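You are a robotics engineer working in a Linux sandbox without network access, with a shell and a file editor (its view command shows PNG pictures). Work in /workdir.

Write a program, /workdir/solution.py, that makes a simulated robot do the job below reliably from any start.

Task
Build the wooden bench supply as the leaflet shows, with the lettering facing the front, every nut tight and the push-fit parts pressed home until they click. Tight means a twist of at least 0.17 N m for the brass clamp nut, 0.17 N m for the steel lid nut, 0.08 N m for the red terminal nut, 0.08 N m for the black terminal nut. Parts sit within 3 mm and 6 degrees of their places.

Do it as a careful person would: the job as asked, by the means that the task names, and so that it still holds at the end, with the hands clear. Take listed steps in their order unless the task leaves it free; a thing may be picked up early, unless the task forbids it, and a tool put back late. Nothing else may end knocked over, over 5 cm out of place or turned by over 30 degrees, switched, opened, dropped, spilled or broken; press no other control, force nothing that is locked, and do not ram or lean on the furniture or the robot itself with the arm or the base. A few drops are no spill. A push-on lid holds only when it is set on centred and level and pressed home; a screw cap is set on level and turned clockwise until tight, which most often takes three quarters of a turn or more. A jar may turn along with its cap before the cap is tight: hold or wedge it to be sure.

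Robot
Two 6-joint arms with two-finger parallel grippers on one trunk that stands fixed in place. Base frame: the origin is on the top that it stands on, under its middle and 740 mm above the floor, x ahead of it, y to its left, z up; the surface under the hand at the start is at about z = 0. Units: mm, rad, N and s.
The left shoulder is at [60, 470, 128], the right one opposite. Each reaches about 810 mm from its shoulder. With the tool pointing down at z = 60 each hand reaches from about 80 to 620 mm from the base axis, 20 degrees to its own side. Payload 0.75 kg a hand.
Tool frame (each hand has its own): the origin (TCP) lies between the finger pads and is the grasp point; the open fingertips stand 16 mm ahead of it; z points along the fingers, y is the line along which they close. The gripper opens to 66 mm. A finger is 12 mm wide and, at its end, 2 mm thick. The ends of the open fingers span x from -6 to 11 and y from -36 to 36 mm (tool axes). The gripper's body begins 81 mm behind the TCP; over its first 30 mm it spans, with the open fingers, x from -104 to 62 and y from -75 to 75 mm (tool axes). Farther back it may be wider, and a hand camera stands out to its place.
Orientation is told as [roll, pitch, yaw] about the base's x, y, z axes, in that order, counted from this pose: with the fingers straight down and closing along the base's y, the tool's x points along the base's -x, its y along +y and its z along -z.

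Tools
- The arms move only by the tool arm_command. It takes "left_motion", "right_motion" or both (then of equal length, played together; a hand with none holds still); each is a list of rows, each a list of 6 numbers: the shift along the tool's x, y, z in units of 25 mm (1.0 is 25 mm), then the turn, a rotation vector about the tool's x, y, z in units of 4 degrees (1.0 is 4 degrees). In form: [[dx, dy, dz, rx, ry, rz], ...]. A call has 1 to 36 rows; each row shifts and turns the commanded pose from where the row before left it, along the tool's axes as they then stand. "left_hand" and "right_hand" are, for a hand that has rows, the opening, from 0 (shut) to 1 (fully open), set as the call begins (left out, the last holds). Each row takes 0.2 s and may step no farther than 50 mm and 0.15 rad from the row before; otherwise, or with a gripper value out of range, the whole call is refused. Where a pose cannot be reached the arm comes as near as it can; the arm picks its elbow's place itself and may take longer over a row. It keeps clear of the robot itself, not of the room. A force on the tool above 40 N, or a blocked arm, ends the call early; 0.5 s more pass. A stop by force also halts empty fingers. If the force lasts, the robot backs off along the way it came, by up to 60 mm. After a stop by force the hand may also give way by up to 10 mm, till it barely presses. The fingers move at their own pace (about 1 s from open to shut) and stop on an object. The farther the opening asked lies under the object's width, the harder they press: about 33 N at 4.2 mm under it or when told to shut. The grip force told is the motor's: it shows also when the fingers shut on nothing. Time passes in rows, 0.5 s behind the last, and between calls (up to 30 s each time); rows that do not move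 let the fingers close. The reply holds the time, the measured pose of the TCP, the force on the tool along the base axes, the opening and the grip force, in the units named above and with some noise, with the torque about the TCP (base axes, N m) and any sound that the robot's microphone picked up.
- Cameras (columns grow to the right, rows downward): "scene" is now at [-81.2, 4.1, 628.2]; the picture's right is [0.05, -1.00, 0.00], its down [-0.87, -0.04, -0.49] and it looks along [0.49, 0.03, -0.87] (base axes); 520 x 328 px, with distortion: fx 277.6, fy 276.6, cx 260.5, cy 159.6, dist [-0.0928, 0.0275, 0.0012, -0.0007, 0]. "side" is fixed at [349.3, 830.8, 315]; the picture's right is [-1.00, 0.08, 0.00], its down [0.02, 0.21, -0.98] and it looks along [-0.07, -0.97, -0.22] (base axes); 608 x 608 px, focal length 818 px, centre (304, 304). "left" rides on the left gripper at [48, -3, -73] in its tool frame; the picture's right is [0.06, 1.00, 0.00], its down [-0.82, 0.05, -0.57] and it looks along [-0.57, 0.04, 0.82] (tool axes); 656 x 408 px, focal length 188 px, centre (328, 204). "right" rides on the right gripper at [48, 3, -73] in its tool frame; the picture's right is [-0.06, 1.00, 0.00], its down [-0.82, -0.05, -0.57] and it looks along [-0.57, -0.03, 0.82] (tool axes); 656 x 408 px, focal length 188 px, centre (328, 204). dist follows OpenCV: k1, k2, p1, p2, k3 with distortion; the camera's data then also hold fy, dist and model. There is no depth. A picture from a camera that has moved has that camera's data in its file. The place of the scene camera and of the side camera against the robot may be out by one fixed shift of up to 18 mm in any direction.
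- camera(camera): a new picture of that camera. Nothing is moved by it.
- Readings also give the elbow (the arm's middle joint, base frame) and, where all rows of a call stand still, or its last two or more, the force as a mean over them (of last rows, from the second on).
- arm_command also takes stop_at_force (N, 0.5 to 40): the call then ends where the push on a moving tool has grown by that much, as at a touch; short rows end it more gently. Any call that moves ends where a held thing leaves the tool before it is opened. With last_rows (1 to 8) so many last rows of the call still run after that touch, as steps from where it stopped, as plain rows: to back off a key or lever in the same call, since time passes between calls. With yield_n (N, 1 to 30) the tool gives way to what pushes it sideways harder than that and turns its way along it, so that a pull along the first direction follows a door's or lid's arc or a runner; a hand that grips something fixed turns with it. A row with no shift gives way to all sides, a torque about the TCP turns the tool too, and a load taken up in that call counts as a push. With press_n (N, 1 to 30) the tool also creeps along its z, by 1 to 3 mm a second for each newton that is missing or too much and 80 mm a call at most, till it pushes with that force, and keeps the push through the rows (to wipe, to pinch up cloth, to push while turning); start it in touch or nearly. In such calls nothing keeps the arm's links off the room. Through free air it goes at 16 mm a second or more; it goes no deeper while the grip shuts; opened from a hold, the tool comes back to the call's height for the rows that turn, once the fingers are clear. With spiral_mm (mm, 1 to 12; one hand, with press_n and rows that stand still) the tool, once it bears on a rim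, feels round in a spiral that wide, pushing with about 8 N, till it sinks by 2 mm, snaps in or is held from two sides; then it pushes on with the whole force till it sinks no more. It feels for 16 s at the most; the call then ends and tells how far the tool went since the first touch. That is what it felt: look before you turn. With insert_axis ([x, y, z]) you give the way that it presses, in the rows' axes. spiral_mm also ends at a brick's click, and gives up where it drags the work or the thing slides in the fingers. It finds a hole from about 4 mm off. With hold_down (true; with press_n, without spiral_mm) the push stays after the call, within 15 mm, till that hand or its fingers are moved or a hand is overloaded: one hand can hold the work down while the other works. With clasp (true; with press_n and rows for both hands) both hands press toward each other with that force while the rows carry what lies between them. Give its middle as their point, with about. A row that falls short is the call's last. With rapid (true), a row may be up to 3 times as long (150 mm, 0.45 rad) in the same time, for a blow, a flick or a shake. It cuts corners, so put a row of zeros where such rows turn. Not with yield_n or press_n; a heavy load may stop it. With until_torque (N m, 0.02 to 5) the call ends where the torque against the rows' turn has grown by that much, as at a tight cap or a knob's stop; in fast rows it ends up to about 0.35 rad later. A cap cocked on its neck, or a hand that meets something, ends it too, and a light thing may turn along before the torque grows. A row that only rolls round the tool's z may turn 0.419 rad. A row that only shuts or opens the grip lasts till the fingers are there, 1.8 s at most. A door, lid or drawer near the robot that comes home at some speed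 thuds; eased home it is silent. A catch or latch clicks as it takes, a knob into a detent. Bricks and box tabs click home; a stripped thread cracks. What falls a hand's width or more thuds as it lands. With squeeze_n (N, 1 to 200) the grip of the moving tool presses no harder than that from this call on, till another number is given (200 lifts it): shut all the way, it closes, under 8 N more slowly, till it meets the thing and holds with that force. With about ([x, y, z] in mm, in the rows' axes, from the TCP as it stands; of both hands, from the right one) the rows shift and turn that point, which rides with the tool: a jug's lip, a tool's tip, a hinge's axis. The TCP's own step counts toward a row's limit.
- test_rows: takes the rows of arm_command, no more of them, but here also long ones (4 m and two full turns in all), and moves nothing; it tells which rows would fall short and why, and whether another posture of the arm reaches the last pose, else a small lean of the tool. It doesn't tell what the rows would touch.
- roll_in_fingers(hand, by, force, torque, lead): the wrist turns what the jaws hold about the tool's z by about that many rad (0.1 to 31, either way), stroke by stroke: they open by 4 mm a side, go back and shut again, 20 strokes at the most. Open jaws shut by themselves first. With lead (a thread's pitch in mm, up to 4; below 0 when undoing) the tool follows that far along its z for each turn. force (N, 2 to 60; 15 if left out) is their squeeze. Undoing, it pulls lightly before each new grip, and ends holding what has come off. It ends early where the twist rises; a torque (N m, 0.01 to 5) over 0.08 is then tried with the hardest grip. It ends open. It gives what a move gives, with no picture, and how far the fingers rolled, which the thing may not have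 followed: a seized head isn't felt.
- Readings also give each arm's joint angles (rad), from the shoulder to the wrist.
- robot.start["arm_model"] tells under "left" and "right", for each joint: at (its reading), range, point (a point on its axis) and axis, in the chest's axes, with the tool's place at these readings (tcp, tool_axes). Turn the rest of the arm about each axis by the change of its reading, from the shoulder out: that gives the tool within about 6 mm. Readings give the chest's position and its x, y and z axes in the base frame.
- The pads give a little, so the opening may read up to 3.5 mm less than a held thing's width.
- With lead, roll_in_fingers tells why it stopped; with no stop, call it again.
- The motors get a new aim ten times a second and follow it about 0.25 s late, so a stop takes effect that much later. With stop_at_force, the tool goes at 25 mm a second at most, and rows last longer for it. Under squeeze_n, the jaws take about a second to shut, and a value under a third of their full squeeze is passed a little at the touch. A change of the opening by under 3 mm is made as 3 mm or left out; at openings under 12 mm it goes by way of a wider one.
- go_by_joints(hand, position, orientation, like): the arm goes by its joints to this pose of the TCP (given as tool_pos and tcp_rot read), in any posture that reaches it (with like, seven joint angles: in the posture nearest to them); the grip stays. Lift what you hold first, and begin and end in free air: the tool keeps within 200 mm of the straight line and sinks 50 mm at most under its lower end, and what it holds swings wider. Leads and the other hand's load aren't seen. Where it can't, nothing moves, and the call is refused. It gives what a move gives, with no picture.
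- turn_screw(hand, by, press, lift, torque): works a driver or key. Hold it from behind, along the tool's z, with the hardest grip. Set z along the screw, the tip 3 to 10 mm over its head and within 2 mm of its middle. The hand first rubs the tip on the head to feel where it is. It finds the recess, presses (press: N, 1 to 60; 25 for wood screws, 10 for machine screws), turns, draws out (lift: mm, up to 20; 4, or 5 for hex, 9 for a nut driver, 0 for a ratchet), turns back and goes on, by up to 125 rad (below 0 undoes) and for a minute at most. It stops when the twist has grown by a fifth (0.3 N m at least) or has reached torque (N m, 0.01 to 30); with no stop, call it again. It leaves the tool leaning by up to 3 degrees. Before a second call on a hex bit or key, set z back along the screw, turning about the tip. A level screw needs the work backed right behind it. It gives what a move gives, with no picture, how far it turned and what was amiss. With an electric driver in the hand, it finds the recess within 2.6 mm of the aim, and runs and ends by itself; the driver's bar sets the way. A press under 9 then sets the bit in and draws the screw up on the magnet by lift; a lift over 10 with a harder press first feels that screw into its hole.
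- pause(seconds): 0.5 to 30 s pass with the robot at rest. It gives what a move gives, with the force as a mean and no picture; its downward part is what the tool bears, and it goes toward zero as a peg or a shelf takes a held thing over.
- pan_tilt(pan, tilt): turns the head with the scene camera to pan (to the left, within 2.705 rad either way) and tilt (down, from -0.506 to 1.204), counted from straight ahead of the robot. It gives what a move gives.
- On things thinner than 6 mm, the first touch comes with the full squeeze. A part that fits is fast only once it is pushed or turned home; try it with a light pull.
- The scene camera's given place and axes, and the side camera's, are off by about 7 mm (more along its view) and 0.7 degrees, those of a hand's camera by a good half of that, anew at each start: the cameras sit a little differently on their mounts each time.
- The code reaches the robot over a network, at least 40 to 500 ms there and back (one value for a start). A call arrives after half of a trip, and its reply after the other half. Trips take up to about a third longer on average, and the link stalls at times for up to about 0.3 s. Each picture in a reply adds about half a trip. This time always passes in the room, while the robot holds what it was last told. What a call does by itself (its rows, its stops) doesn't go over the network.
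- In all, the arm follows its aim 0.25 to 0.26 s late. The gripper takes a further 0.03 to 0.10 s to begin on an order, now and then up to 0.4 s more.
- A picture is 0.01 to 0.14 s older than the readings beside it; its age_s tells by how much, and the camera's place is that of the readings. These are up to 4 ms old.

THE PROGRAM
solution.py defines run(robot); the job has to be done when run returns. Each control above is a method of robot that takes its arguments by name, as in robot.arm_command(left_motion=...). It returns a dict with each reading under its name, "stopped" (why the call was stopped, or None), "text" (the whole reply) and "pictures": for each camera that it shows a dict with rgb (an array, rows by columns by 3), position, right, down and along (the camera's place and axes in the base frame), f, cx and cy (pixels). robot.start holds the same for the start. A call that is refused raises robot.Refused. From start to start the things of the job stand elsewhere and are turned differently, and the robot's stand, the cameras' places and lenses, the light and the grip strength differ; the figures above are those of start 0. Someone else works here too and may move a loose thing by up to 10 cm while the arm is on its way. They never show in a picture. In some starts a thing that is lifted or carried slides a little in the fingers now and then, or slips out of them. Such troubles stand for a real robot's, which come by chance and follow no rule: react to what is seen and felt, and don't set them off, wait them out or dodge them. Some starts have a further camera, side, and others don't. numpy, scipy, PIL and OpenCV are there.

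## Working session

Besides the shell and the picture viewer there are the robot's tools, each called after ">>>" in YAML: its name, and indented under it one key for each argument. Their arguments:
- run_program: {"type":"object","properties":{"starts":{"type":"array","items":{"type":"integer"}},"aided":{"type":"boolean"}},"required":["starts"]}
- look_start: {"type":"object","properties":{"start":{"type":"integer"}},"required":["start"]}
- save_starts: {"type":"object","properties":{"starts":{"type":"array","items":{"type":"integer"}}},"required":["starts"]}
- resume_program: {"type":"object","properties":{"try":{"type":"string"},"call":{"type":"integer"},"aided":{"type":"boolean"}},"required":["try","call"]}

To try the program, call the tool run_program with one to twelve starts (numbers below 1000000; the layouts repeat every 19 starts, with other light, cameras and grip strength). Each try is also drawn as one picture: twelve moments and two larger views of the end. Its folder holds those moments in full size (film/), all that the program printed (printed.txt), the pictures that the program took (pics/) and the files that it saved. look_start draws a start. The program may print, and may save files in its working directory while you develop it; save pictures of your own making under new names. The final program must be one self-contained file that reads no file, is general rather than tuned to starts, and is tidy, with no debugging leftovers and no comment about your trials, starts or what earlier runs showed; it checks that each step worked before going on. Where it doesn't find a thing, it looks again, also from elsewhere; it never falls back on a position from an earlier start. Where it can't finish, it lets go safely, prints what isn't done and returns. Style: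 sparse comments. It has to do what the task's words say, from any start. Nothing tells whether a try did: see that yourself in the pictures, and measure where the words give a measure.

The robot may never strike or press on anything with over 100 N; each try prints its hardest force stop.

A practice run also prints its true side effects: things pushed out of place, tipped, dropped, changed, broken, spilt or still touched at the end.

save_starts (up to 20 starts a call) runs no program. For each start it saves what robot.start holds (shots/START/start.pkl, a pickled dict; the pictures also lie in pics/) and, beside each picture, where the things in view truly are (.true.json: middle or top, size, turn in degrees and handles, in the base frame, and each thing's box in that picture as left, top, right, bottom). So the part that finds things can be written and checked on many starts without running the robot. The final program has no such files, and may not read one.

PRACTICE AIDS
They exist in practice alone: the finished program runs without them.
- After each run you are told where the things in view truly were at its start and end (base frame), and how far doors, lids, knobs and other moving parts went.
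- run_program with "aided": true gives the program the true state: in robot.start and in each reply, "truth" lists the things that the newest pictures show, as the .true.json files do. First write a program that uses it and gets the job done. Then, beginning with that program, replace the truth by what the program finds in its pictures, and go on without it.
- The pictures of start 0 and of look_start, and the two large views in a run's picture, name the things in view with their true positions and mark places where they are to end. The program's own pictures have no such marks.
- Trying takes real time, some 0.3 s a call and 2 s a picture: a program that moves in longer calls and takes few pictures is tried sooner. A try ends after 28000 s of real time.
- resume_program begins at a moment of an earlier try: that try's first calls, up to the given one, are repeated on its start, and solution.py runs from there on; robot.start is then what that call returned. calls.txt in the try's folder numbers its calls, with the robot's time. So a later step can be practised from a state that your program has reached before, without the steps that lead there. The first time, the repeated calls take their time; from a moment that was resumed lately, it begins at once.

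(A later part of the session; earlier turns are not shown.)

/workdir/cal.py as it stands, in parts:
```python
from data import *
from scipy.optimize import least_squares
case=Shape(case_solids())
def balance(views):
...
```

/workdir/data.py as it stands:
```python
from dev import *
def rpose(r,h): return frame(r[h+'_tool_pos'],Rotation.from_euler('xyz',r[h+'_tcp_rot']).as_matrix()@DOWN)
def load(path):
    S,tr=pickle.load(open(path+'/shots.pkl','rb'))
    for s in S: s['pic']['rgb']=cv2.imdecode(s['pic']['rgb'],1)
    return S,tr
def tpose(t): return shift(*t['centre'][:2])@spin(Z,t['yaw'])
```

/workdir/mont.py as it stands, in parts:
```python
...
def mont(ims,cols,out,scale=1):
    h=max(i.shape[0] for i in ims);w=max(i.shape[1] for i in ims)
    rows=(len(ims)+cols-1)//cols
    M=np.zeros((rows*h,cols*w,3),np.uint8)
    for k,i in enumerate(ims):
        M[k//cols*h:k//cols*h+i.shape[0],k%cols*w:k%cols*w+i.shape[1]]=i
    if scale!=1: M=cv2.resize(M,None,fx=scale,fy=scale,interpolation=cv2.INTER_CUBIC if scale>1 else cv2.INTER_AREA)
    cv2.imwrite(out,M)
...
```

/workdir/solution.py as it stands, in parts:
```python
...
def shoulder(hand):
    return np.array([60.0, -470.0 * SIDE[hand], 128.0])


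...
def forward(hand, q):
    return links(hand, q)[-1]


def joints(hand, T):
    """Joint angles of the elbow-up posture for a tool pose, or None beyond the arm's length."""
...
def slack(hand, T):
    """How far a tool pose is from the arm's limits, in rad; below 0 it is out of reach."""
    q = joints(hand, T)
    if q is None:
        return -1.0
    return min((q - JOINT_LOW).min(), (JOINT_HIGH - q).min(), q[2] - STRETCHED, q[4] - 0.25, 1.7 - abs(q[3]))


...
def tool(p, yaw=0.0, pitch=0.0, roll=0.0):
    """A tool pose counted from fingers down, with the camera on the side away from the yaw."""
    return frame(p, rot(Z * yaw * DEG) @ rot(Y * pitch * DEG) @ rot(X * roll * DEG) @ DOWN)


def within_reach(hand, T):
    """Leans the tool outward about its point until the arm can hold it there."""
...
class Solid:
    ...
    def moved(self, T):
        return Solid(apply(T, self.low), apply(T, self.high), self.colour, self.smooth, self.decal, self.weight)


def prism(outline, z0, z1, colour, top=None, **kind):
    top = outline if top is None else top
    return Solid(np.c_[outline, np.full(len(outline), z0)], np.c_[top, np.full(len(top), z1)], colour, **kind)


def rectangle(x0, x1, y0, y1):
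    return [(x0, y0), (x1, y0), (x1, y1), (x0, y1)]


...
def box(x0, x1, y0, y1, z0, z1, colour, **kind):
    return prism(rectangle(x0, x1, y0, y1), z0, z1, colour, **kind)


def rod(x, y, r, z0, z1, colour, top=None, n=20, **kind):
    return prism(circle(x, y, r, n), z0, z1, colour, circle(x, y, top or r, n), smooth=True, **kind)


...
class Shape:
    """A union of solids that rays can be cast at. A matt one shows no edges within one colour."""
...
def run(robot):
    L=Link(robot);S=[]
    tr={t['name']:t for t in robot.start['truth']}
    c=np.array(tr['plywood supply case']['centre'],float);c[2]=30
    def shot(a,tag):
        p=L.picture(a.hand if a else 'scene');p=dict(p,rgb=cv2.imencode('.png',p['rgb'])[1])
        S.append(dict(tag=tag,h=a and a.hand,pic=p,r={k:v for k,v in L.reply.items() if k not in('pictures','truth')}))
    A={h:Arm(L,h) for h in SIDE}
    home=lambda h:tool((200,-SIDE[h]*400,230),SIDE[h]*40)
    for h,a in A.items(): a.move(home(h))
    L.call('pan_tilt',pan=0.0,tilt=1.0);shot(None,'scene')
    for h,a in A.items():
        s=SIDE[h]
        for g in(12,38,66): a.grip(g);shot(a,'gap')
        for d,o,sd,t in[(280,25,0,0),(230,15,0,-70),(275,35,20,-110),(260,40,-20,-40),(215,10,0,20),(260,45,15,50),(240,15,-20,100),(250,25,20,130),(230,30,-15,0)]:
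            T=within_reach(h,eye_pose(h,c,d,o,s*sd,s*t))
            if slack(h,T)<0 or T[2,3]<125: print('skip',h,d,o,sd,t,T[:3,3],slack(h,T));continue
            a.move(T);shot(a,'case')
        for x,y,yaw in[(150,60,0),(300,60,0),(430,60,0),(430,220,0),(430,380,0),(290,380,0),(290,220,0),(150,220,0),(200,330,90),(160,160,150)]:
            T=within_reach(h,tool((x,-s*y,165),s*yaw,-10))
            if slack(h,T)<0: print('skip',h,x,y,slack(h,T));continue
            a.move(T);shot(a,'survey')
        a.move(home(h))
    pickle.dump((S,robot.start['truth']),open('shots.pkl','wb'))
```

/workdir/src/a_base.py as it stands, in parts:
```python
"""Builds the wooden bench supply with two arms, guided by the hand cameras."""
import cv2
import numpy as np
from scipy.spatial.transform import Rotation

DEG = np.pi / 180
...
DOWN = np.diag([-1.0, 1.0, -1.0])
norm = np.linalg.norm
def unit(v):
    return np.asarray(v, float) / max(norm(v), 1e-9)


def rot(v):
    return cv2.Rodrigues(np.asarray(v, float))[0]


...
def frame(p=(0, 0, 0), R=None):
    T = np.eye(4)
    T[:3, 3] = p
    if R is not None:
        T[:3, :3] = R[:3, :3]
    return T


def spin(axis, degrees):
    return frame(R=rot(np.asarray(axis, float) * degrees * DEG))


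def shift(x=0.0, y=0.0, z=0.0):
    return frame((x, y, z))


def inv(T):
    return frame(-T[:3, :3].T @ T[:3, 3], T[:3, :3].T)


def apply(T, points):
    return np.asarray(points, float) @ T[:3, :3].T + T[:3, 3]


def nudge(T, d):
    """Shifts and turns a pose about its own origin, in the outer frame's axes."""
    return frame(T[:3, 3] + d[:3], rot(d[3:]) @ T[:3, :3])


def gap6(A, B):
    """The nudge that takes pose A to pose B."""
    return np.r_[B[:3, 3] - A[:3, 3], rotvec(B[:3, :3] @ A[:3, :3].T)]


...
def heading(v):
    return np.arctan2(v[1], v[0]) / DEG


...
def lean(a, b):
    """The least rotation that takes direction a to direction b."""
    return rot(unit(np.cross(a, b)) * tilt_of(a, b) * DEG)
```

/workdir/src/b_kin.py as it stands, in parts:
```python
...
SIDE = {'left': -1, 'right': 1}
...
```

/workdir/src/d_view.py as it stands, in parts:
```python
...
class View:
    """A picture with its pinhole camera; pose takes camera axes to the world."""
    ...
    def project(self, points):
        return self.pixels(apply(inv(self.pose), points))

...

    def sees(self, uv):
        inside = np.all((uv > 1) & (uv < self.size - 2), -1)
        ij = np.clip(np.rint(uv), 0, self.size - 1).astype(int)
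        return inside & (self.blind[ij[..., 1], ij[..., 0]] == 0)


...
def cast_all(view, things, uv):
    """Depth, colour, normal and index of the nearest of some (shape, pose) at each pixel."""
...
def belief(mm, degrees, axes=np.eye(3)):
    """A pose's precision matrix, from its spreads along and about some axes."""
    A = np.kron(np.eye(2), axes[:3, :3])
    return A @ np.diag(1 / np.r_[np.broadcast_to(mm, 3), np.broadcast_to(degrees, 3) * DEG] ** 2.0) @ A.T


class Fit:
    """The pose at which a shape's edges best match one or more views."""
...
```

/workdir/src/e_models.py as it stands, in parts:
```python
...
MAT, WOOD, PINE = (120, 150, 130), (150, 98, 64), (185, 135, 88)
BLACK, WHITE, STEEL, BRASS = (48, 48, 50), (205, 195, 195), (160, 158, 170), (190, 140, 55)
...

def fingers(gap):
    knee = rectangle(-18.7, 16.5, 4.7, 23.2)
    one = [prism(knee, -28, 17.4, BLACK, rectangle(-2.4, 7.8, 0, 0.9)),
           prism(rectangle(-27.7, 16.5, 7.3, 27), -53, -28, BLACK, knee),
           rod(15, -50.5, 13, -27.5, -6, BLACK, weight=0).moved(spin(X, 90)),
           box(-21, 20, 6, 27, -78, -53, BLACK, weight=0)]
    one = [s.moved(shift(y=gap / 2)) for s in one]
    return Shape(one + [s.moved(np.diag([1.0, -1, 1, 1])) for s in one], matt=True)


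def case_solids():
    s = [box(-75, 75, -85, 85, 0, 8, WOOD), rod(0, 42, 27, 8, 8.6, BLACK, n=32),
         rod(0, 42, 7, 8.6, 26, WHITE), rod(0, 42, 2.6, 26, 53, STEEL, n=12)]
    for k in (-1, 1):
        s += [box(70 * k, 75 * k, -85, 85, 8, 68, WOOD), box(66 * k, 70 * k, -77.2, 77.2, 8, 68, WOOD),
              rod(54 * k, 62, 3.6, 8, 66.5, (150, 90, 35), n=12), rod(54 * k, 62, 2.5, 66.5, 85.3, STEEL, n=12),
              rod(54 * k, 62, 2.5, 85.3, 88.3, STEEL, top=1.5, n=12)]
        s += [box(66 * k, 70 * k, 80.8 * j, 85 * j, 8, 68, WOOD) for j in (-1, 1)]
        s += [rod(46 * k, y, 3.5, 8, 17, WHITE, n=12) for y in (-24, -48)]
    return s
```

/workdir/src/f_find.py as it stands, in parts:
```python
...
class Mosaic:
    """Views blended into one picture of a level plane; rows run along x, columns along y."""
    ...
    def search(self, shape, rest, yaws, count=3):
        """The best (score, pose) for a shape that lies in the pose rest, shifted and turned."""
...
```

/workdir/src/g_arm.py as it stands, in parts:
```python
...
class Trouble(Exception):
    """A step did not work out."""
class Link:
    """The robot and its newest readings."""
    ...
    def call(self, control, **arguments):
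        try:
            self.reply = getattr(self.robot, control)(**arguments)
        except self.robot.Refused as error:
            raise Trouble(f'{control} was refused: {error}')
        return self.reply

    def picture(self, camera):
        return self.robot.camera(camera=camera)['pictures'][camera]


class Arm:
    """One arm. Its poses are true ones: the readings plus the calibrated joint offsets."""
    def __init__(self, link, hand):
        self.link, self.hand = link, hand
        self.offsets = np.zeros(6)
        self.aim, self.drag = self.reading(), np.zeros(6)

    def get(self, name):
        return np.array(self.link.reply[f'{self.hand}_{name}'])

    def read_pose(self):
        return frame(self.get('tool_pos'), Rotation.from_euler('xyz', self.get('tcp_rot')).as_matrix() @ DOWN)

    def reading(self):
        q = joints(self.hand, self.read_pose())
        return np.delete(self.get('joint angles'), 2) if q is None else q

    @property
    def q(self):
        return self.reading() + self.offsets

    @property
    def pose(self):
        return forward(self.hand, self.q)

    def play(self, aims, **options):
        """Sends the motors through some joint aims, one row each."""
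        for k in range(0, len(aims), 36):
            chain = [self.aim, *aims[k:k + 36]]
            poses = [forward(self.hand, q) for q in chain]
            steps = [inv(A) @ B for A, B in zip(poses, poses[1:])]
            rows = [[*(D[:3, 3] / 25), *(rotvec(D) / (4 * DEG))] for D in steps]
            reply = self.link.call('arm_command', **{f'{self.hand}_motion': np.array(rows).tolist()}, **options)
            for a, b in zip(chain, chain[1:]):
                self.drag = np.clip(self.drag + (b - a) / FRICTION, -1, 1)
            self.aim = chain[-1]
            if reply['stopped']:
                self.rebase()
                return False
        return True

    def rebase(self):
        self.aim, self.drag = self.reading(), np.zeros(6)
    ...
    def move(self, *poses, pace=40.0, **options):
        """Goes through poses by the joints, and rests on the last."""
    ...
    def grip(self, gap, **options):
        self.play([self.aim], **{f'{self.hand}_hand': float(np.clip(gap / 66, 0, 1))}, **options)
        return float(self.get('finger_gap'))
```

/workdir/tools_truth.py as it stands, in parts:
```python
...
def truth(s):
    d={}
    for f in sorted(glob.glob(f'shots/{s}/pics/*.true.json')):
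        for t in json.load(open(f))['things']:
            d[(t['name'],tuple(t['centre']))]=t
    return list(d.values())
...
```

View /workdir/v/a.png

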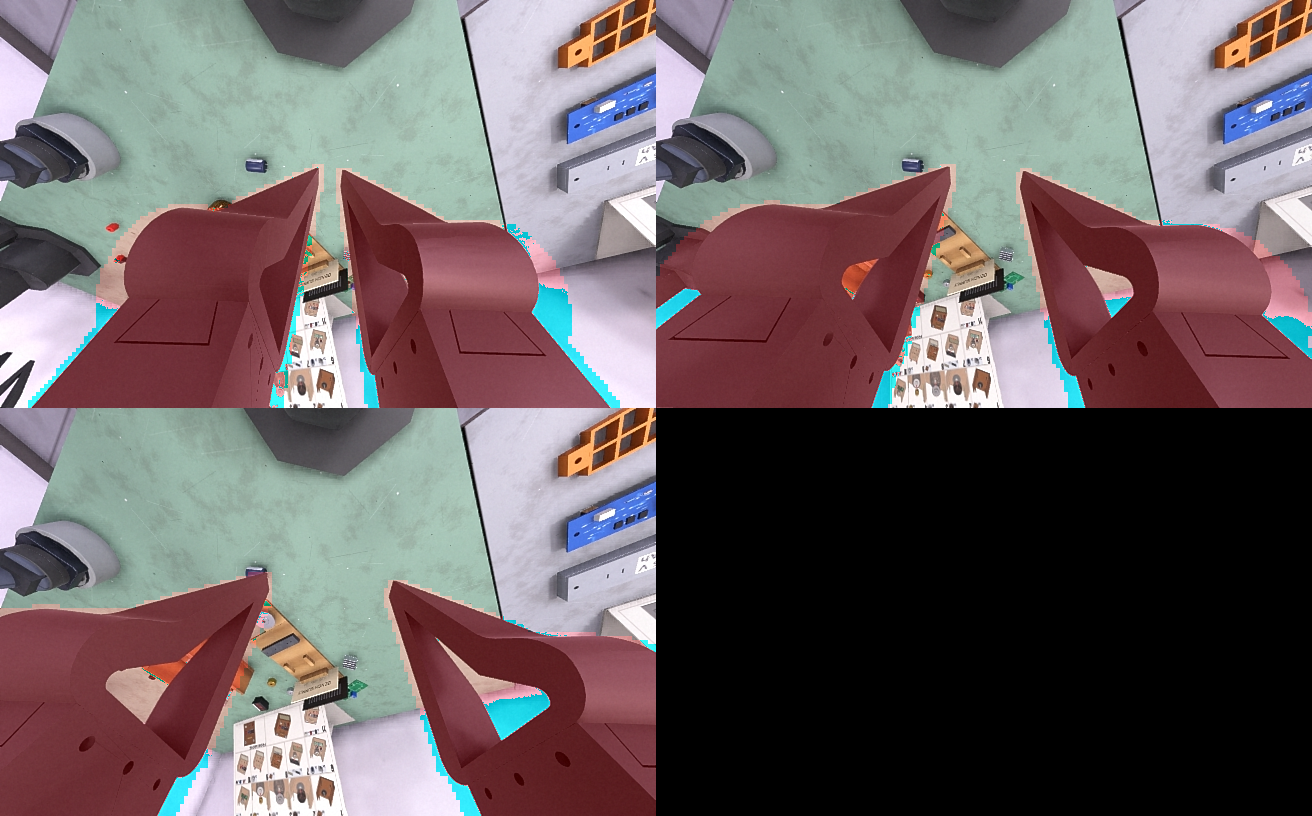

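```bash
cd /workdir && cat >> data.py <<'E'
def mask(v,T,gap):
    uv=np.mgrid[2:408:4,2:656:4][::-1].reshape(2,-1).T
    hit=cast_all(v,[(fingers(gap),T)],uv)[3].reshape(102,164)>=0
    v.blind=cv2.resize(cv2.dilate(hit.astype(np.uint8),np.ones((3,3))),(656,408),interpolation=cv2.INTER_NEAREST)
def balance(views):
    M=Mosaic(views,0,step=6);g=M.rgb[M.seen];g=g[(g[:,1]>g[:,0]*1.05)&(g[:,1]>g[:,2]*.97)&(g.min(1)>50)];return np.float32(MAT/np.median(g,0))
def views12(st):
    S,tr=load(f'runs/012_start{st}');C=pickle.load(open(f'v/cal{st}.pkl','rb'))[0];V=[]
    for s,c in zip(S[1:],C):
        if s['tag']=='gap': continue
        v=View(s['pic']);v.pose=c[2];v.hand=s['h'];mask(v,c[3],66);V.append(v)
    for h in SIDE:
        g=balance([v for v in V if v.hand==h])
        for v in V:
            if v.hand==h: v.rgb*=g
    return V,tr
def crop(v,c,half,size=300):
    u=v.project(np.array(c,float));z=apply(inv(v.pose),c)[2];r=half*v.f/z
    M=np.array([[-size/2/r,0,size/2+u[0]*size/2/r],[0,-size/2/r,size/2+u[1]*size/2/r]])
    return np.clip(cv2.warpAffine(v.rgb,M,(size,size),flags=cv2.INTER_CUBIC),0,255).astype(np.uint8)[...,::-1].copy()
def nearest(V,c,n,r=20):
    V=[v for v in V if v.sees(v.project(np.array(c)+r*np.array([[0,0,0],[1,0,0],[-1,0,0],[0,1,0],[0,-1,0]]))).all()]
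    return sorted(V,key=lambda v:norm(v.pose[:3,3]-c))[:n]
def named(tr,n): return [t for t in tr if n in t['name']][0]
def rectify(v,T,x0,x1,y0,y1,z,s=8,grid=10):
    x,y=np.meshgrid(np.arange(x0,x1,1/s),np.arange(y1,y0,-1/s));uv=v.project(apply(T,np.dstack([x,y,x*0+z]))).astype(np.float32)
    im=np.clip(cv2.remap(v.rgb,uv,None,cv2.INTER_CUBIC),0,255).astype(np.uint8)[...,::-1].copy()
    if grid:
        for a in range(int(np.ceil(x0/grid))*grid,int(x1),grid):
            cv2.putText(im,str(a),(int((a-x0)*s)-8,10),0,.33,(0,255,255),1)
            for b in range(int(np.ceil(y0/grid))*grid,int(y1),grid): cv2.drawMarker(im,(int((a-x0)*s),int((y1-b)*s)),(0,255,255),0,4)
        for b in range(int(np.ceil(y0/grid))*grid,int(y1),grid): cv2.putText(im,str(b),(0,int((y1-b)*s)+3),0,.33,(0,255,255),1)
    return im
E
cat > t.py <<'E'
from data import *
ims=[]
for st in(16,3):
    V,tr=views12(st);T=tpose(named(tr,'cream'))
    for c,n in(((0,10,20),3),((0,-130,10),1)):
        c=apply(T,c)
        for v in nearest(V,c,n): ims.append(crop(v,c,120,400))
mont(ims,4,'v/a.png')
E
python3 t.py
```

```text
(no output)
```

View /workdir/v/a.png

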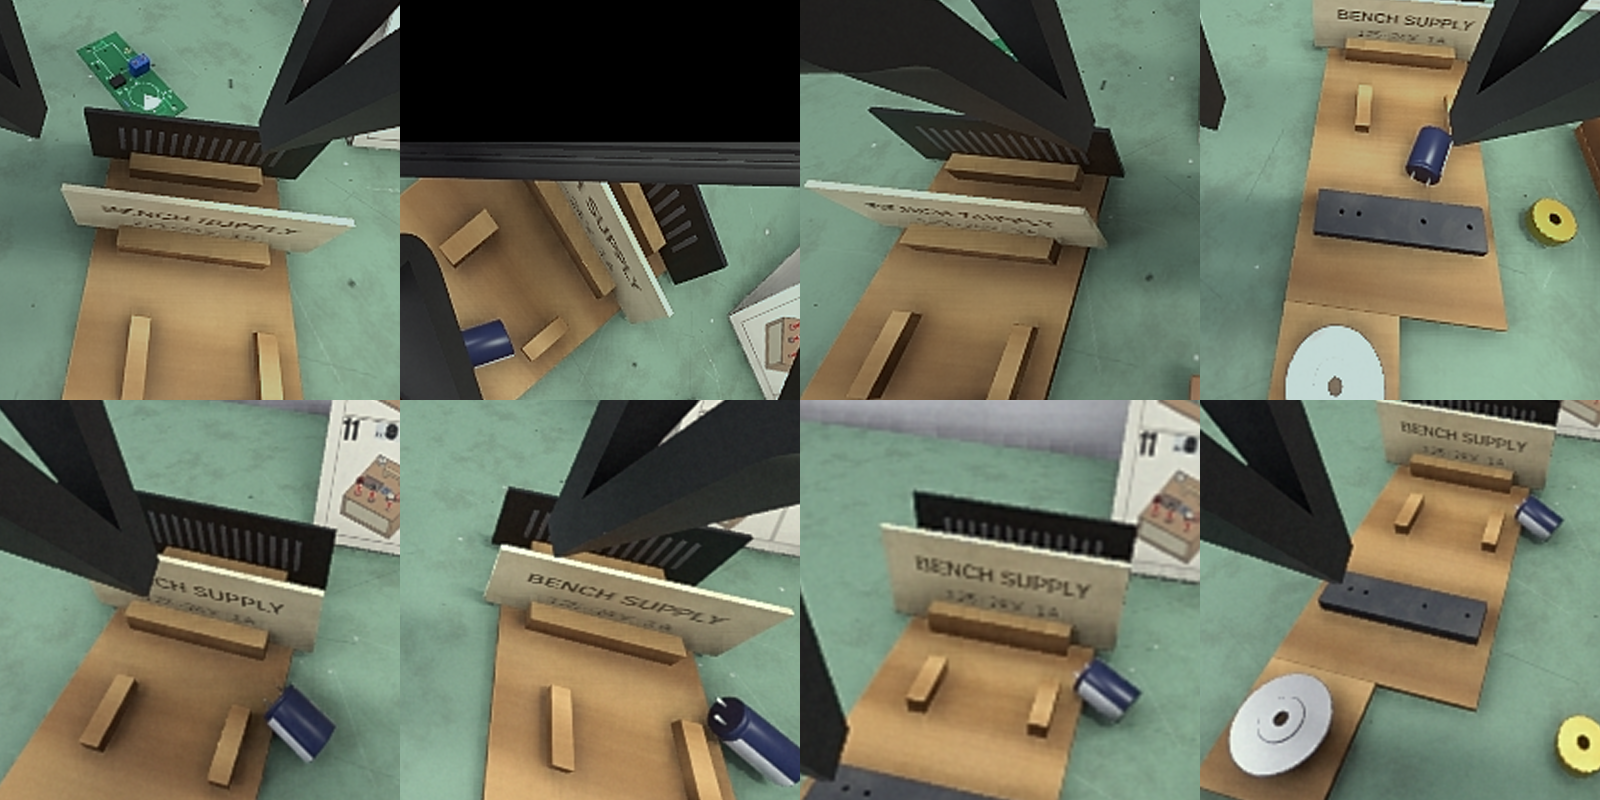

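```bash
cd /workdir && python3 - <<'E'
s=open('src/e_models.py').read()
a=s.index('def fingers');b=s.index('def case_solids')
s=s[:a]+'''@functools.lru_cache(None)
def fingers(gap):
    knee = rectangle(-18.0, 17.2, 4.7, 23.2)
    one = [prism(knee, -29, 16.5, BLACK, rectangle(-1.3, 8.9, 0, 0.9)),
           prism(rectangle(-27.2, 17, 7.3, 27), -54, -29, BLACK, knee),
           rod(15.5, -51.5, 13, -27.5, -6, BLACK, weight=0).moved(spin(X, 90)),
           box(-21, 20.5, 6, 27, -79, -54, BLACK, weight=0)]
    one = [s.moved(shift(y=gap / 2)) for s in one]
    return Shape(one + [s.moved(np.diag([1.0, -1, 1, 1])) for s in one], matt=True)


'''+s[b:]
open('src/e_models.py','w').write(s)
s=open('src/a_base.py').read()
s=s.replace("import cv2\n","import functools\nimport itertools\n\nimport cv2\n").replace("from scipy.spatial","from scipy.optimize import least_squares\nfrom scipy.spatial")
open('src/a_base.py','w').write(s)
s=open('src/g_arm.py').read()
s=s.replace("""        self.offsets = np.zeros(6)
""","""        self.offsets, self.mount, self.gains = np.zeros(6), np.eye(4), np.ones(3)
        self.camera = inv(self.read_pose()) @ View(link.reply['pictures'][hand]).pose
""")
s+='''
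    @property
    def gap(self):
        return float(self.get('finger_gap'))

    def look(self):
        view = View(self.link.picture(self.hand), self.gains)
        view.arm, view.gap = self, round(self.gap * 2) / 2
        view.reading = joints(self.hand, view.pose @ inv(self.camera))
        return self.locate(view)

    def locate(self, view):
        """Places a view by the present calibration and marks the fingers in it."""
        view.tool = forward(self.hand, view.reading + self.offsets)
        view.pose = view.tool @ self.mount @ self.camera
        view.hide([(fingers(view.gap), view.tool)])
        return view
'''
open('src/g_arm.py','w').write(s)
s=open('src/d_view.py').read()
s=s.replace('''    def sees(self''','''    def hide(self, things):
        coarse = np.mgrid[2:self.size[1]:4, 2:self.size[0]:4][::-1]
        hit = cast_all(self, things, coarse.reshape(2, -1).T)[3].reshape(coarse.shape[1:]) >= 0
        hit = cv2.dilate(hit.astype(np.uint8), np.ones((3, 3)))
        self.blind = cv2.resize(hit, self.blind.shape[::-1], interpolation=cv2.INTER_NEAREST)

    def sees(self''')
open('src/d_view.py','w').write(s)
s=open('src/f_find.py').read()
s+='''

def white_balance(views):
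    """Channel gains that give the mat its usual colour."""
    mosaic = Mosaic(views, 0, step=6.0)
    rgb = mosaic.rgb[mosaic.seen]
    green = (rgb[:, 1] > 1.05 * rgb[:, 0]) & (rgb[:, 1] > 0.97 * rgb[:, 2]) & (rgb.min(1) > 50)
    return np.float32(MAT / np.median(rgb[green], 0) if green.sum() > 50 else (1, 1, 1))
'''
open('src/f_find.py','w').write(s)
E
cat > src/h_calib.py <<'E'
# ---------------------------------------------------------------- calibration

CASE_VIEWS = [(280, 25, 0, 0), (230, 15, 0, -70), (275, 35, 20, -110), (260, 40, -20, -40), (215, 10, 0, 20),
              (260, 45, 15, 50), (240, 15, -20, 100), (250, 25, 20, 130), (230, 30, -15, 0)]


def eye_pose(hand, target, distance, outward, sideways, turn):
    """A tool pose whose camera sees a point just beyond the fingertips."""
    sight = unit([-0.35, 0, 0.94])
    R = rot(Z * heading(target - shoulder(hand)) * DEG) @ rot(-Y * outward * DEG) @ rot(X * SIDE[hand] * sideways * DEG)
    R = R @ rot(Z * SIDE[hand] * turn * DEG) @ DOWN @ lean(sight, Z)
    return within_reach(hand, frame(target - R @ (sight * distance + (48, 0, -73)), R))


def whiten(precision, mm, degrees):
    """Weights for a fitted pose's error, allowing for what the fit does not model."""
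    return np.linalg.cholesky(np.linalg.inv(4 * np.linalg.inv(precision) + np.linalg.inv(belief(mm, degrees)))).T


class Calibration:
    """Finds an arm's joint offsets and its camera's mount from views of its fingers and of the case."""

    SPREAD = np.array([0.025, 0.01, 0.01, 0.05, 0.035, 0.06, 4, 4, 4, 0.006, 0.006, 0.006])

    def __init__(self, arms, shape, pose):
        self.arms, self.shape = arms, shape
        self.x = np.r_[np.zeros(12 * len(arms)), pose[:2, 3], heading(pose[:3, 0])]
        self.first = self.x.copy()
        self.fingers, self.sightings = [], []

    @property
    def case(self):
        return shift(*self.x[-3:-1]) @ spin(Z, self.x[-1])

    def errors(self, x):
        case, each = shift(*x[-3:-1]) @ spin(Z, x[-1]), x[:-3].reshape(-1, 12)
        mounts = [nudge(np.eye(4), v[6:]) for v in each]
        out = [(x - self.first) / np.r_[np.tile(self.SPREAD, len(each)), 30, 30, 3]]
        out += [W @ gap6(np.eye(4), mounts[k] @ T) for k, T, W in self.fingers]
        out += [W @ gap6(case, forward(self.arms[k].hand, q + each[k, :6]) @ mounts[k] @ T) for k, q, T, W in self.sightings]
        return np.concatenate(out)

    def solve(self):
        scale = np.r_[np.tile(self.SPREAD, len(self.arms)), 5, 5, 1]
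        self.x = least_squares(self.errors, self.x, loss='soft_l1', x_scale=scale, ftol=1e-4).x
        for arm, v in zip(self.arms, self.x[:-3].reshape(-1, 12)):
            arm.offsets, arm.mount = v[:6], nudge(np.eye(4), v[6:])

    def see_fingers(self, arm):
        fits = []
        for gap in (12, 38, 66):
            arm.grip(gap)
            view = arm.look()
            view.pose, view.blind = arm.camera, 0 * view.blind
            tries = [Fit(fingers(view.gap), [view], shift(*d), belief(4, 0.5), spans=(12, 6, 3, 2), anchor=np.eye(4))
                     for d in (0 * Z, 5 * X, -5 * X, 5 * Y, -5 * Y)]
            fits += [f for f in [max(tries, key=lambda f: f.score)] if f.score > 0.6]
        if fits:
            precision = sum(f.precision for f in fits)
            mean = np.linalg.solve(precision, sum(f.precision @ gap6(np.eye(4), f.pose) for f in fits))
            self.fingers.append((self.arms.index(arm), nudge(np.eye(4), mean), whiten(precision, 0.5, 0.2)))
            self.solve()

    def see_case(self, view):
        fit = Fit(self.shape, [view], self.case, belief(15, 5), spans=(8, 4, 2))
        if fit.score < 0.45:
            x, y, yaw = self.x[-3:]
            mosaic = Mosaic([view], 20, (x - 190, x + 190, y - 190, y + 190), 3.0)
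            guess = mosaic.search(self.shape, np.eye(4), yaw + np.arange(-16, 17, 4), 1)[0][1]
            tries = [Fit(self.shape, [view], guess @ shift(z=dz), belief(15, 5), spans=(12, 8, 4, 2)) for dz in (0, -12, 12)]
            fit = max(fit, *tries, key=lambda f: f.score)
        if fit.score > 0.38:
            seen = view.arm.camera @ inv(view.pose) @ fit.pose
            self.sightings.append((self.arms.index(view.arm), view.reading, seen, whiten(fit.precision, 0.5, 0.15)))
            self.solve()

    def sound(self):
        """Whether enough views of each arm agree."""
        misfit = np.abs(self.errors(self.x)[len(self.x) + 6 * len(self.fingers):]).reshape(-1, 6).max(1, initial=0)
        good = [s[0] for s, e in zip(self.sightings, misfit) if e < 4]
        return all(good.count(k) >= 6 for k in range(len(self.arms)))


def home(hand):
    return tool((200, -SIDE[hand] * 390, 230), SIDE[hand] * 40)


def calibrate(link, arms, shape):
    """Calibrates both arms; returns the case's pose and the views that were taken."""
    for arm in arms:
        arm.move(home(arm.hand))
        arm.gains = arm.gains * white_balance([arm.look()])
    for tilt in (1.0, 0.85, 1.15):
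        link.call('pan_tilt', pan=0.0, tilt=tilt)
        scene = View(link.picture('scene'))
        scene.rgb *= white_balance([scene])
        guesses = Mosaic([scene], 20, step=4.0).search(shape, np.eye(4), range(0, 360, 8), 4)
        fit = max((Fit(shape, [scene], T, belief(10, (1, 1, 5)), spans=(5, 3, 2), spacing=1.5) for _, T in guesses),
                  key=lambda f: f.score)
        if fit.score < 0.25:
            continue
        calibration, views = Calibration(arms, shape, fit.pose), []
        for arm in arms:
            calibration.see_fingers(arm)
            for place in CASE_VIEWS:
                T = eye_pose(arm.hand, apply(calibration.case, (0, 0, 30)), *place)
                if slack(arm.hand, T) > 0:
                    arm.move(T)
                    views.append(arm.look())
                    calibration.see_case(views[-1])
            arm.move(home(arm.hand))
        if calibration.sound():
            return calibration.case, [view.arm.locate(view) for view in views]
    raise Trouble('the case was not found')
E
cat > xdev.py <<'E'
np.set_printoptions(precision=1,suppress=True,linewidth=170)
import pickle,os
def pack(v,tag):
    return dict(tag=tag,h=v.arm.hand,png=cv2.imencode('.png',np.clip(v.rgb/v.arm.gains,0,255).round().astype(np.uint8))[1],gains=v.arm.gains,pose=v.pose,tool=v.tool,gap=v.gap,f=v.f,centre=v.centre)
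E
cat >> data.py <<'E'
def unpack(d):
    v=View(dict(rgb=cv2.imdecode(d['png'],1),f=d['f'],cx=d['centre'][0]+.5,cy=d['centre'][1]+.5,position=d['pose'][:3,3],right=d['pose'][:3,0],down=d['pose'][:3,1],along=d['pose'][:3,2]),d['gains'])
    v.tool,v.gap,v.tag,v.hand=d['tool'],d['gap'],d['tag'],d['h'];v.hide([(fingers(v.gap),v.tool)]);return v
def views(path,tag=None): return [unpack(d) for d in pickle.load(open(path+'/views.pkl','rb')) if tag is None or d['tag']==tag]
E
cat > e3.py <<'E'
def run(robot):
    L=Link(robot);A=[Arm(L,h) for h in SIDE];S=[]
    case,V=calibrate(L,A,Shape(case_solids()))
    for a in A: a.gains=a.gains*white_balance([v for v in V if v.arm is a]);print(a.offsets*1000,gap6(np.eye(4),a.mount),a.gains)
    tr=robot.start['truth'];get=lambda n:[np.array(t['centre'],float) for t in tr if n in t['name']]
    boxes=[(inv(shift(*t['centre'][:2])@spin(Z,t['yaw'])),np.array(t['size'])/2 if t['tilt']<5 else np.full(3,max(t['size'])/2),t['foot_top_z'][1]) for t in tr]
    boxes.append((inv(shift(*get('cream')[0][:2])@shift(-90)),(150,60,0),25))
    body=np.array([(x,y,-76) for x in(-25,0,25) for y in range(-80,81,10)]+[(x,y,-70) for x in(35,50,65) for y in(-22,0,22)]+[(x,y,-98) for x in range(-110,-20,15) for y in(-35,0,35)]+[(x,s*y,z) for s in(-1,1) for x,y,z in[(0,34,17),(8,34,17),(-10,45,-5),(12,45,-5),(-18,57,-29),(17,57,-29),(-27,60,-54),(28,60,-54)]])
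    def clear(T):
        P=apply(T,body)
        if P[:,2].min()<14: return False
        return not any(((np.abs(apply(B,P)[:,:2])<np.array(s[:2])+12).all(1)&(P[:,2]<top+10)).any() for B,s,top in boxes)
    def around(a,tag,c,places):
        for d,o,sd,t in places:
            for dd in range(d,d+120,8):
                T=eye_pose(a.hand,c,dd,o,sd,t)
                if clear(T): break
            U=within_reach(a.hand,frame((*T[:2,3],max(T[2,3],140)),T))
            if slack(a.hand,T)<0 or slack(a.hand,U)<0 or not clear(T): print('skip',tag,o,sd,t);continue
            a.move(U);a.move(T,pace=20);L.call('pause',seconds=.5);S.append(pack(a.look(),tag));a.move(U)
    P=[(105,0,0,0),(105,10,0,90),(105,20,0,-90),(100,40,0,0),(100,10,35,40),(100,10,-35,-40),(105,-10,0,150)]
    l,r=A
    for n in('board','sink','capac'): around(l,n,get(n)[0],P)
    around(l,'brass',get('brass')[0],P[:3]);around(l,'ring',get('ring')[0],P[:2]+[(110,45,0,0)]);around(l,'disc',get('disc')[0],P[:2]+[(110,45,0,0)])
    around(l,'panel',get('cream')[0]+[20,0,0],[(170,40,0,0),(170,20,0,90),(170,10,0,150),(170,20,25,-90),(170,20,-25,-90)])
    l.move(home('left'))
    around(r,'lid',get('supply lid')[0],[(170,0,0,0),(170,20,0,90),(170,20,0,-90),(170,50,0,0),(170,20,40,30),(170,20,-40,-30)])
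    around(r,'nut',min(get('lid nut'),key=lambda c:c[1]),P[:4])
    for n in('volt','switch','outlet'): around(r,n,get(n+'m' if n=='volt' else n)[0],P)
    around(r,'knob',get('knob')[0],P[:4])
    r.move(home('right'))
    pickle.dump(S+[pack(v,'case') for v in V[:0]],open('views.pkl','wb'));pickle.dump(tr,open('truth.pkl','wb'))
E
cat > build.py <<'E'
import glob,sys
def source(upto='z'):
    return '\n\n'.join(open(f).read() for f in sorted(glob.glob('/workdir/src/*.py')) if f.split('/')[-1][0]<=upto)
if __name__=='__main__':
    open('/workdir/solution.py','w').write('\n\n'.join([source()]+[open(f).read() for f in sys.argv[1:]]))
E
python3 build.py xdev.py e3.py && python3 -c "import solution"
```

```text
(no output)
```

>>> run_program:
  starts: [15,7]
  aided: true

```text
start 15: the program ran to its end; ended at 689 s after 403 calls; force stops 0; side effects: none; picture: runs/013_start15/film.png
truly, at the start (base frame, mm): plywood supply case middle [312.0, 49.0, 46.0], turned -96.0 degrees; ring transformer middle [168.0, 66.0, 15.0], turned -78.0 degrees; steel clamp disc middle [289.0, 277.0, 18.0], turned -87.0 degrees; green regulator board middle [292.0, 350.0, 8.0], turned -21.0 degrees; cream front panel middle [500.0, 259.0, 36.0], turned -87.0 degrees; black back panel middle [545.0, 261.0, 36.0], turned -87.0 degrees; plywood supply lid middle [473.0, -217.0, 17.0], turned -92.0 degrees; brass clamp nut middle [348.0, 161.0, 8.0], turned -90.0 degrees; blue smoothing capacitor middle [386.0, 356.0, 11.0], turned 0.0 degrees; finned heat sink middle [184.0, 217.0, 9.0], turned 138.0 degrees; steel lid nut middle [452.0, 107.0, 8.0], turned 39.0 degrees; steel lid nut middle [442.0, -104.0, 8.0], turned 21.0 degrees; black panel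 voltmeter middle [233.0, -336.0, 12.0], turned 21.0 degrees; red rocker switch middle [299.0, -223.0, 8.0], turned -180.0 degrees; blue charging outlet middle [173.0, -14.0, 8.0], turned 120.0 degrees; white voltage knob middle [332.0, -146.0, 9.0], turned 87.0 degrees
truly, at the end (base frame, mm): plywood supply case middle [312.0, 49.0, 46.0], turned -96.0 degrees; ring transformer middle [168.0, 66.0, 15.0], turned -78.0 degrees; steel clamp disc middle [289.0, 277.0, 18.0], turned -87.0 degrees; green regulator board middle [292.0, 350.0, 8.0], turned -21.0 degrees; cream front panel middle [500.0, 259.0, 36.0], turned -87.0 degrees; black back panel middle [545.0, 261.0, 36.0], turned -87.0 degrees; plywood supply lid middle [473.0, -217.0, 17.0], turned -92.0 degrees; brass clamp nut middle [348.0, 161.0, 8.0], turned -90.0 degrees; blue smoothing capacitor middle [386.0, 356.0, 11.0], turned 0.0 degrees; finned heat sink middle [184.0, 217.0, 9.0], turned 138.0 degrees; steel lid nut middle [452.0, 107.0, 8.0], turned 39.0 degrees; steel lid nut middle [442.0, -104.0, 8.0], turned 21.0 degrees; black panel voltmeter middle [233.0, -336.0, 12.0], turned 21.0 degrees; red rocker switch middle [299.0, -223.0, 8.0], turned -180.0 degrees; blue charging outlet middle [173.0, -14.0, 8.0], turned 120.0 degrees; white voltage knob middle [332.0, -146.0, 9.0], turned 87.0 degrees
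[ -7.6   4.3   2.3  53.8 -22.8  19.5] [ 5.3  2.  -0.8  0.  -0.  -0. ] [1.3 1.3 1.3]
[ -0.5   6.7  -0.7 -45.9  41.5 -66.6] [ 0.3  5.4  4.9 -0.  -0.  -0. ] [1.1 1.1 1.1]
skip outlet 10 35 40

start 7: the program ran to its end; ended at 654 s after 403 calls; force stops 0; side effects: none; picture: runs/013_start7/film.png
truly, at the start (base frame, mm): plywood supply case middle [301.0, -66.0, 46.0], turned -89.0 degrees; ring transformer middle [153.0, 69.0, 15.0], turned -88.0 degrees; steel clamp disc middle [245.0, 185.0, 18.0], turned -87.0 degrees; green regulator board middle [130.0, 174.0, 8.0], turned -130.0 degrees; cream front panel middle [456.0, 170.0, 36.0], turned -87.0 degrees; black back panel middle [501.0, 173.0, 36.0], turned -87.0 degrees; plywood supply lid middle [396.0, -333.0, 17.0], turned -88.0 degrees; brass clamp nut middle [238.0, 64.0, 8.0], turned 22.0 degrees; blue smoothing capacitor middle [191.0, 267.0, 11.0], turned -45.0 degrees; finned heat sink middle [259.0, 234.0, 9.0], turned 3.0 degrees; steel lid nut middle [384.0, 40.0, 8.0], turned 89.0 degrees; steel lid nut middle [375.0, -204.0, 8.0], turned -78.0 degrees; black panel voltmeter middle [227.0, -265.0, 12.0], turned 16.0 degrees; red rocker switch middle [305.0, -218.0, 8.0], turned -47.0 degrees; blue charging outlet middle [115.0, -353.0, 8.0], turned 114.0 degrees; white voltage knob middle [54.0, -68.0, 9.0], turned -142.0 degrees
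truly, at the end (base frame, mm): plywood supply case middle [301.0, -66.0, 46.0], turned -89.0 degrees; ring transformer middle [153.0, 69.0, 15.0], turned -88.0 degrees; steel clamp disc middle [245.0, 185.0, 18.0], turned -87.0 degrees; green regulator board middle [130.0, 174.0, 8.0], turned -130.0 degrees; cream front panel middle [456.0, 170.0, 36.0], turned -87.0 degrees; black back panel middle [501.0, 173.0, 36.0], turned -87.0 degrees; plywood supply lid middle [396.0, -333.0, 17.0], turned -88.0 degrees; brass clamp nut middle [238.0, 64.0, 8.0], turned 22.0 degrees; blue smoothing capacitor middle [191.0, 267.0, 11.0], turned -45.0 degrees; finned heat sink middle [259.0, 234.0, 9.0], turned 3.0 degrees; steel lid nut middle [384.0, 40.0, 8.0], turned 89.0 degrees; steel lid nut middle [375.0, -204.0, 8.0], turned -78.0 degrees; black panel voltmeter middle [227.0, -265.0, 12.0], turned 16.0 degrees; red rocker switch middle [305.0, -218.0, 8.0], turned -47.0 degrees; blue charging outlet middle [115.0, -353.0, 8.0], turned 114.0 degrees; white voltage knob middle [54.0, -68.0, 9.0], turned -142.0 degrees
[-11.9   1.3   8.1   7.9   5.1 -57.8] [-3.1 -2.4  3.7 -0.  -0.   0. ] [0.9 0.9 0.8]
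[ -3.9   3.3   0.9  17.9  -1.4 -55.1] [-1.5 -4.5  4.1  0.   0.   0. ] [0.8 0.9 0.9]
skip switch 10 -35 -40
```

```bash
cd /workdir && cat > t.py <<'E'
from data import *
ims=[]
for st in(15,7):
    V=views(f'runs/013_start{st}','board');tr=pickle.load(open(f'runs/013_start{st}/truth.pkl','rb'));t=named(tr,'board');T=tpose(t)
    if st==15:
        ims+=[rectify(V[k],T,-60,60,-30,30,1.6,6.6) for k in(0,1)]
    else: ims+=[rectify(V[k],T,-60,60,-30,30,1.6,6.6) for k in(0,1)]
    ims+=[cv2.resize(crop(V[k],t['centre'],65,790)[197:593],(792,396)) for k in (3,4)]
mont(ims,2,'v/a.png')
E
python3 t.py
```

```text
(no output)
```

View /workdir/v/a.png

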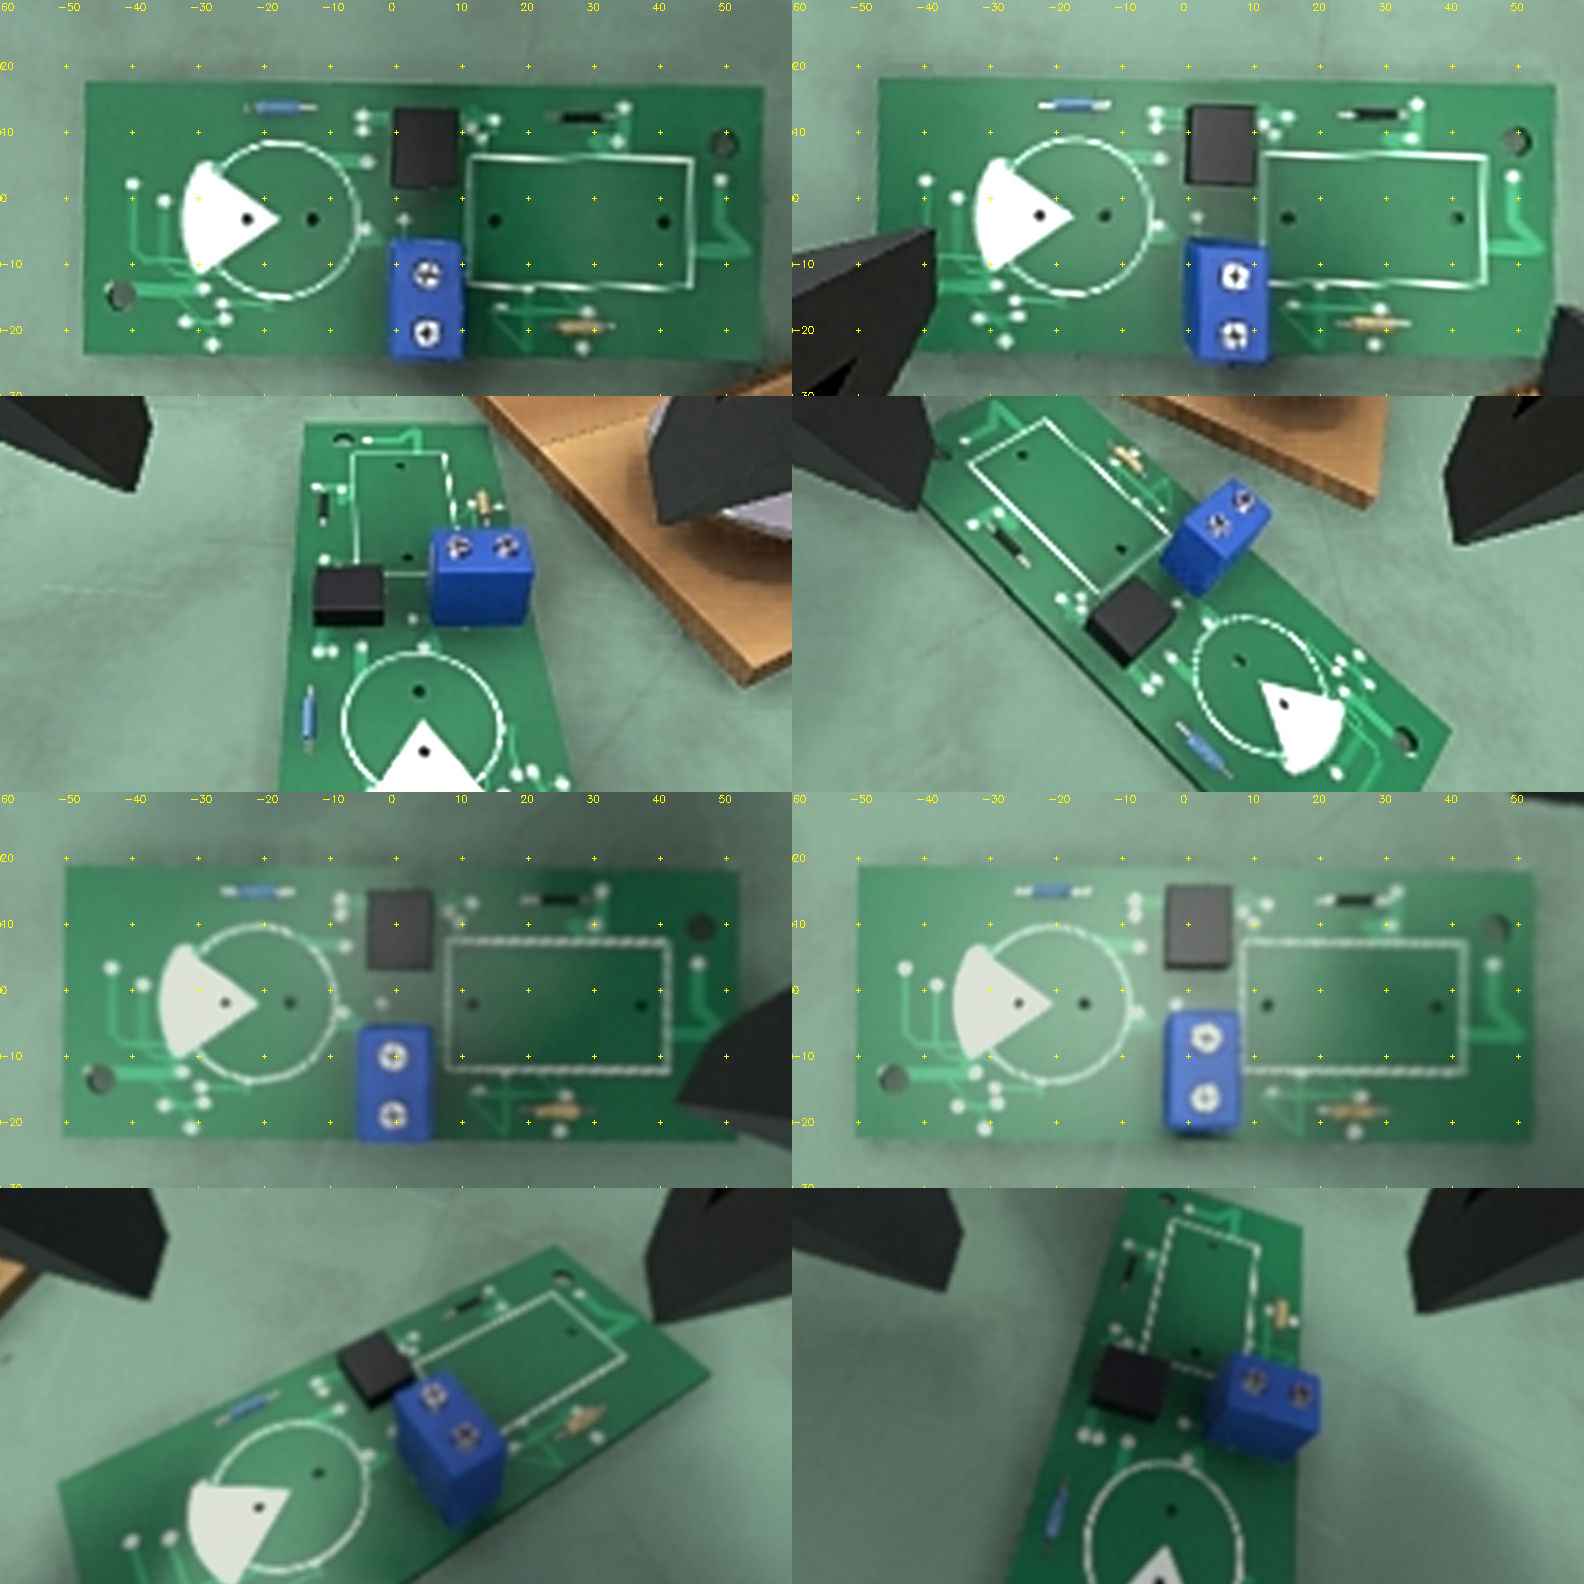

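```bash
cd /workdir && cat > t.py <<'E'
from data import *
ims=[]
for tag,name,half in(('sink','sink',28),('capac','capac',28),('switch','switch',20),('outlet','outlet',20)):
  for st in(15,7) if tag!='outlet' else (7,):
    V=views(f'runs/013_start{st}',tag);tr=pickle.load(open(f'runs/013_start{st}/truth.pkl','rb'));t=named(tr,name)
    r=[crop(v,t['centre'],half,215) for v in V];ims+=r+[r[0]*0]*(7-len(r))
mont(ims,7,'v/a.png')
E
python3 t.py
```

```text
(no output)
```

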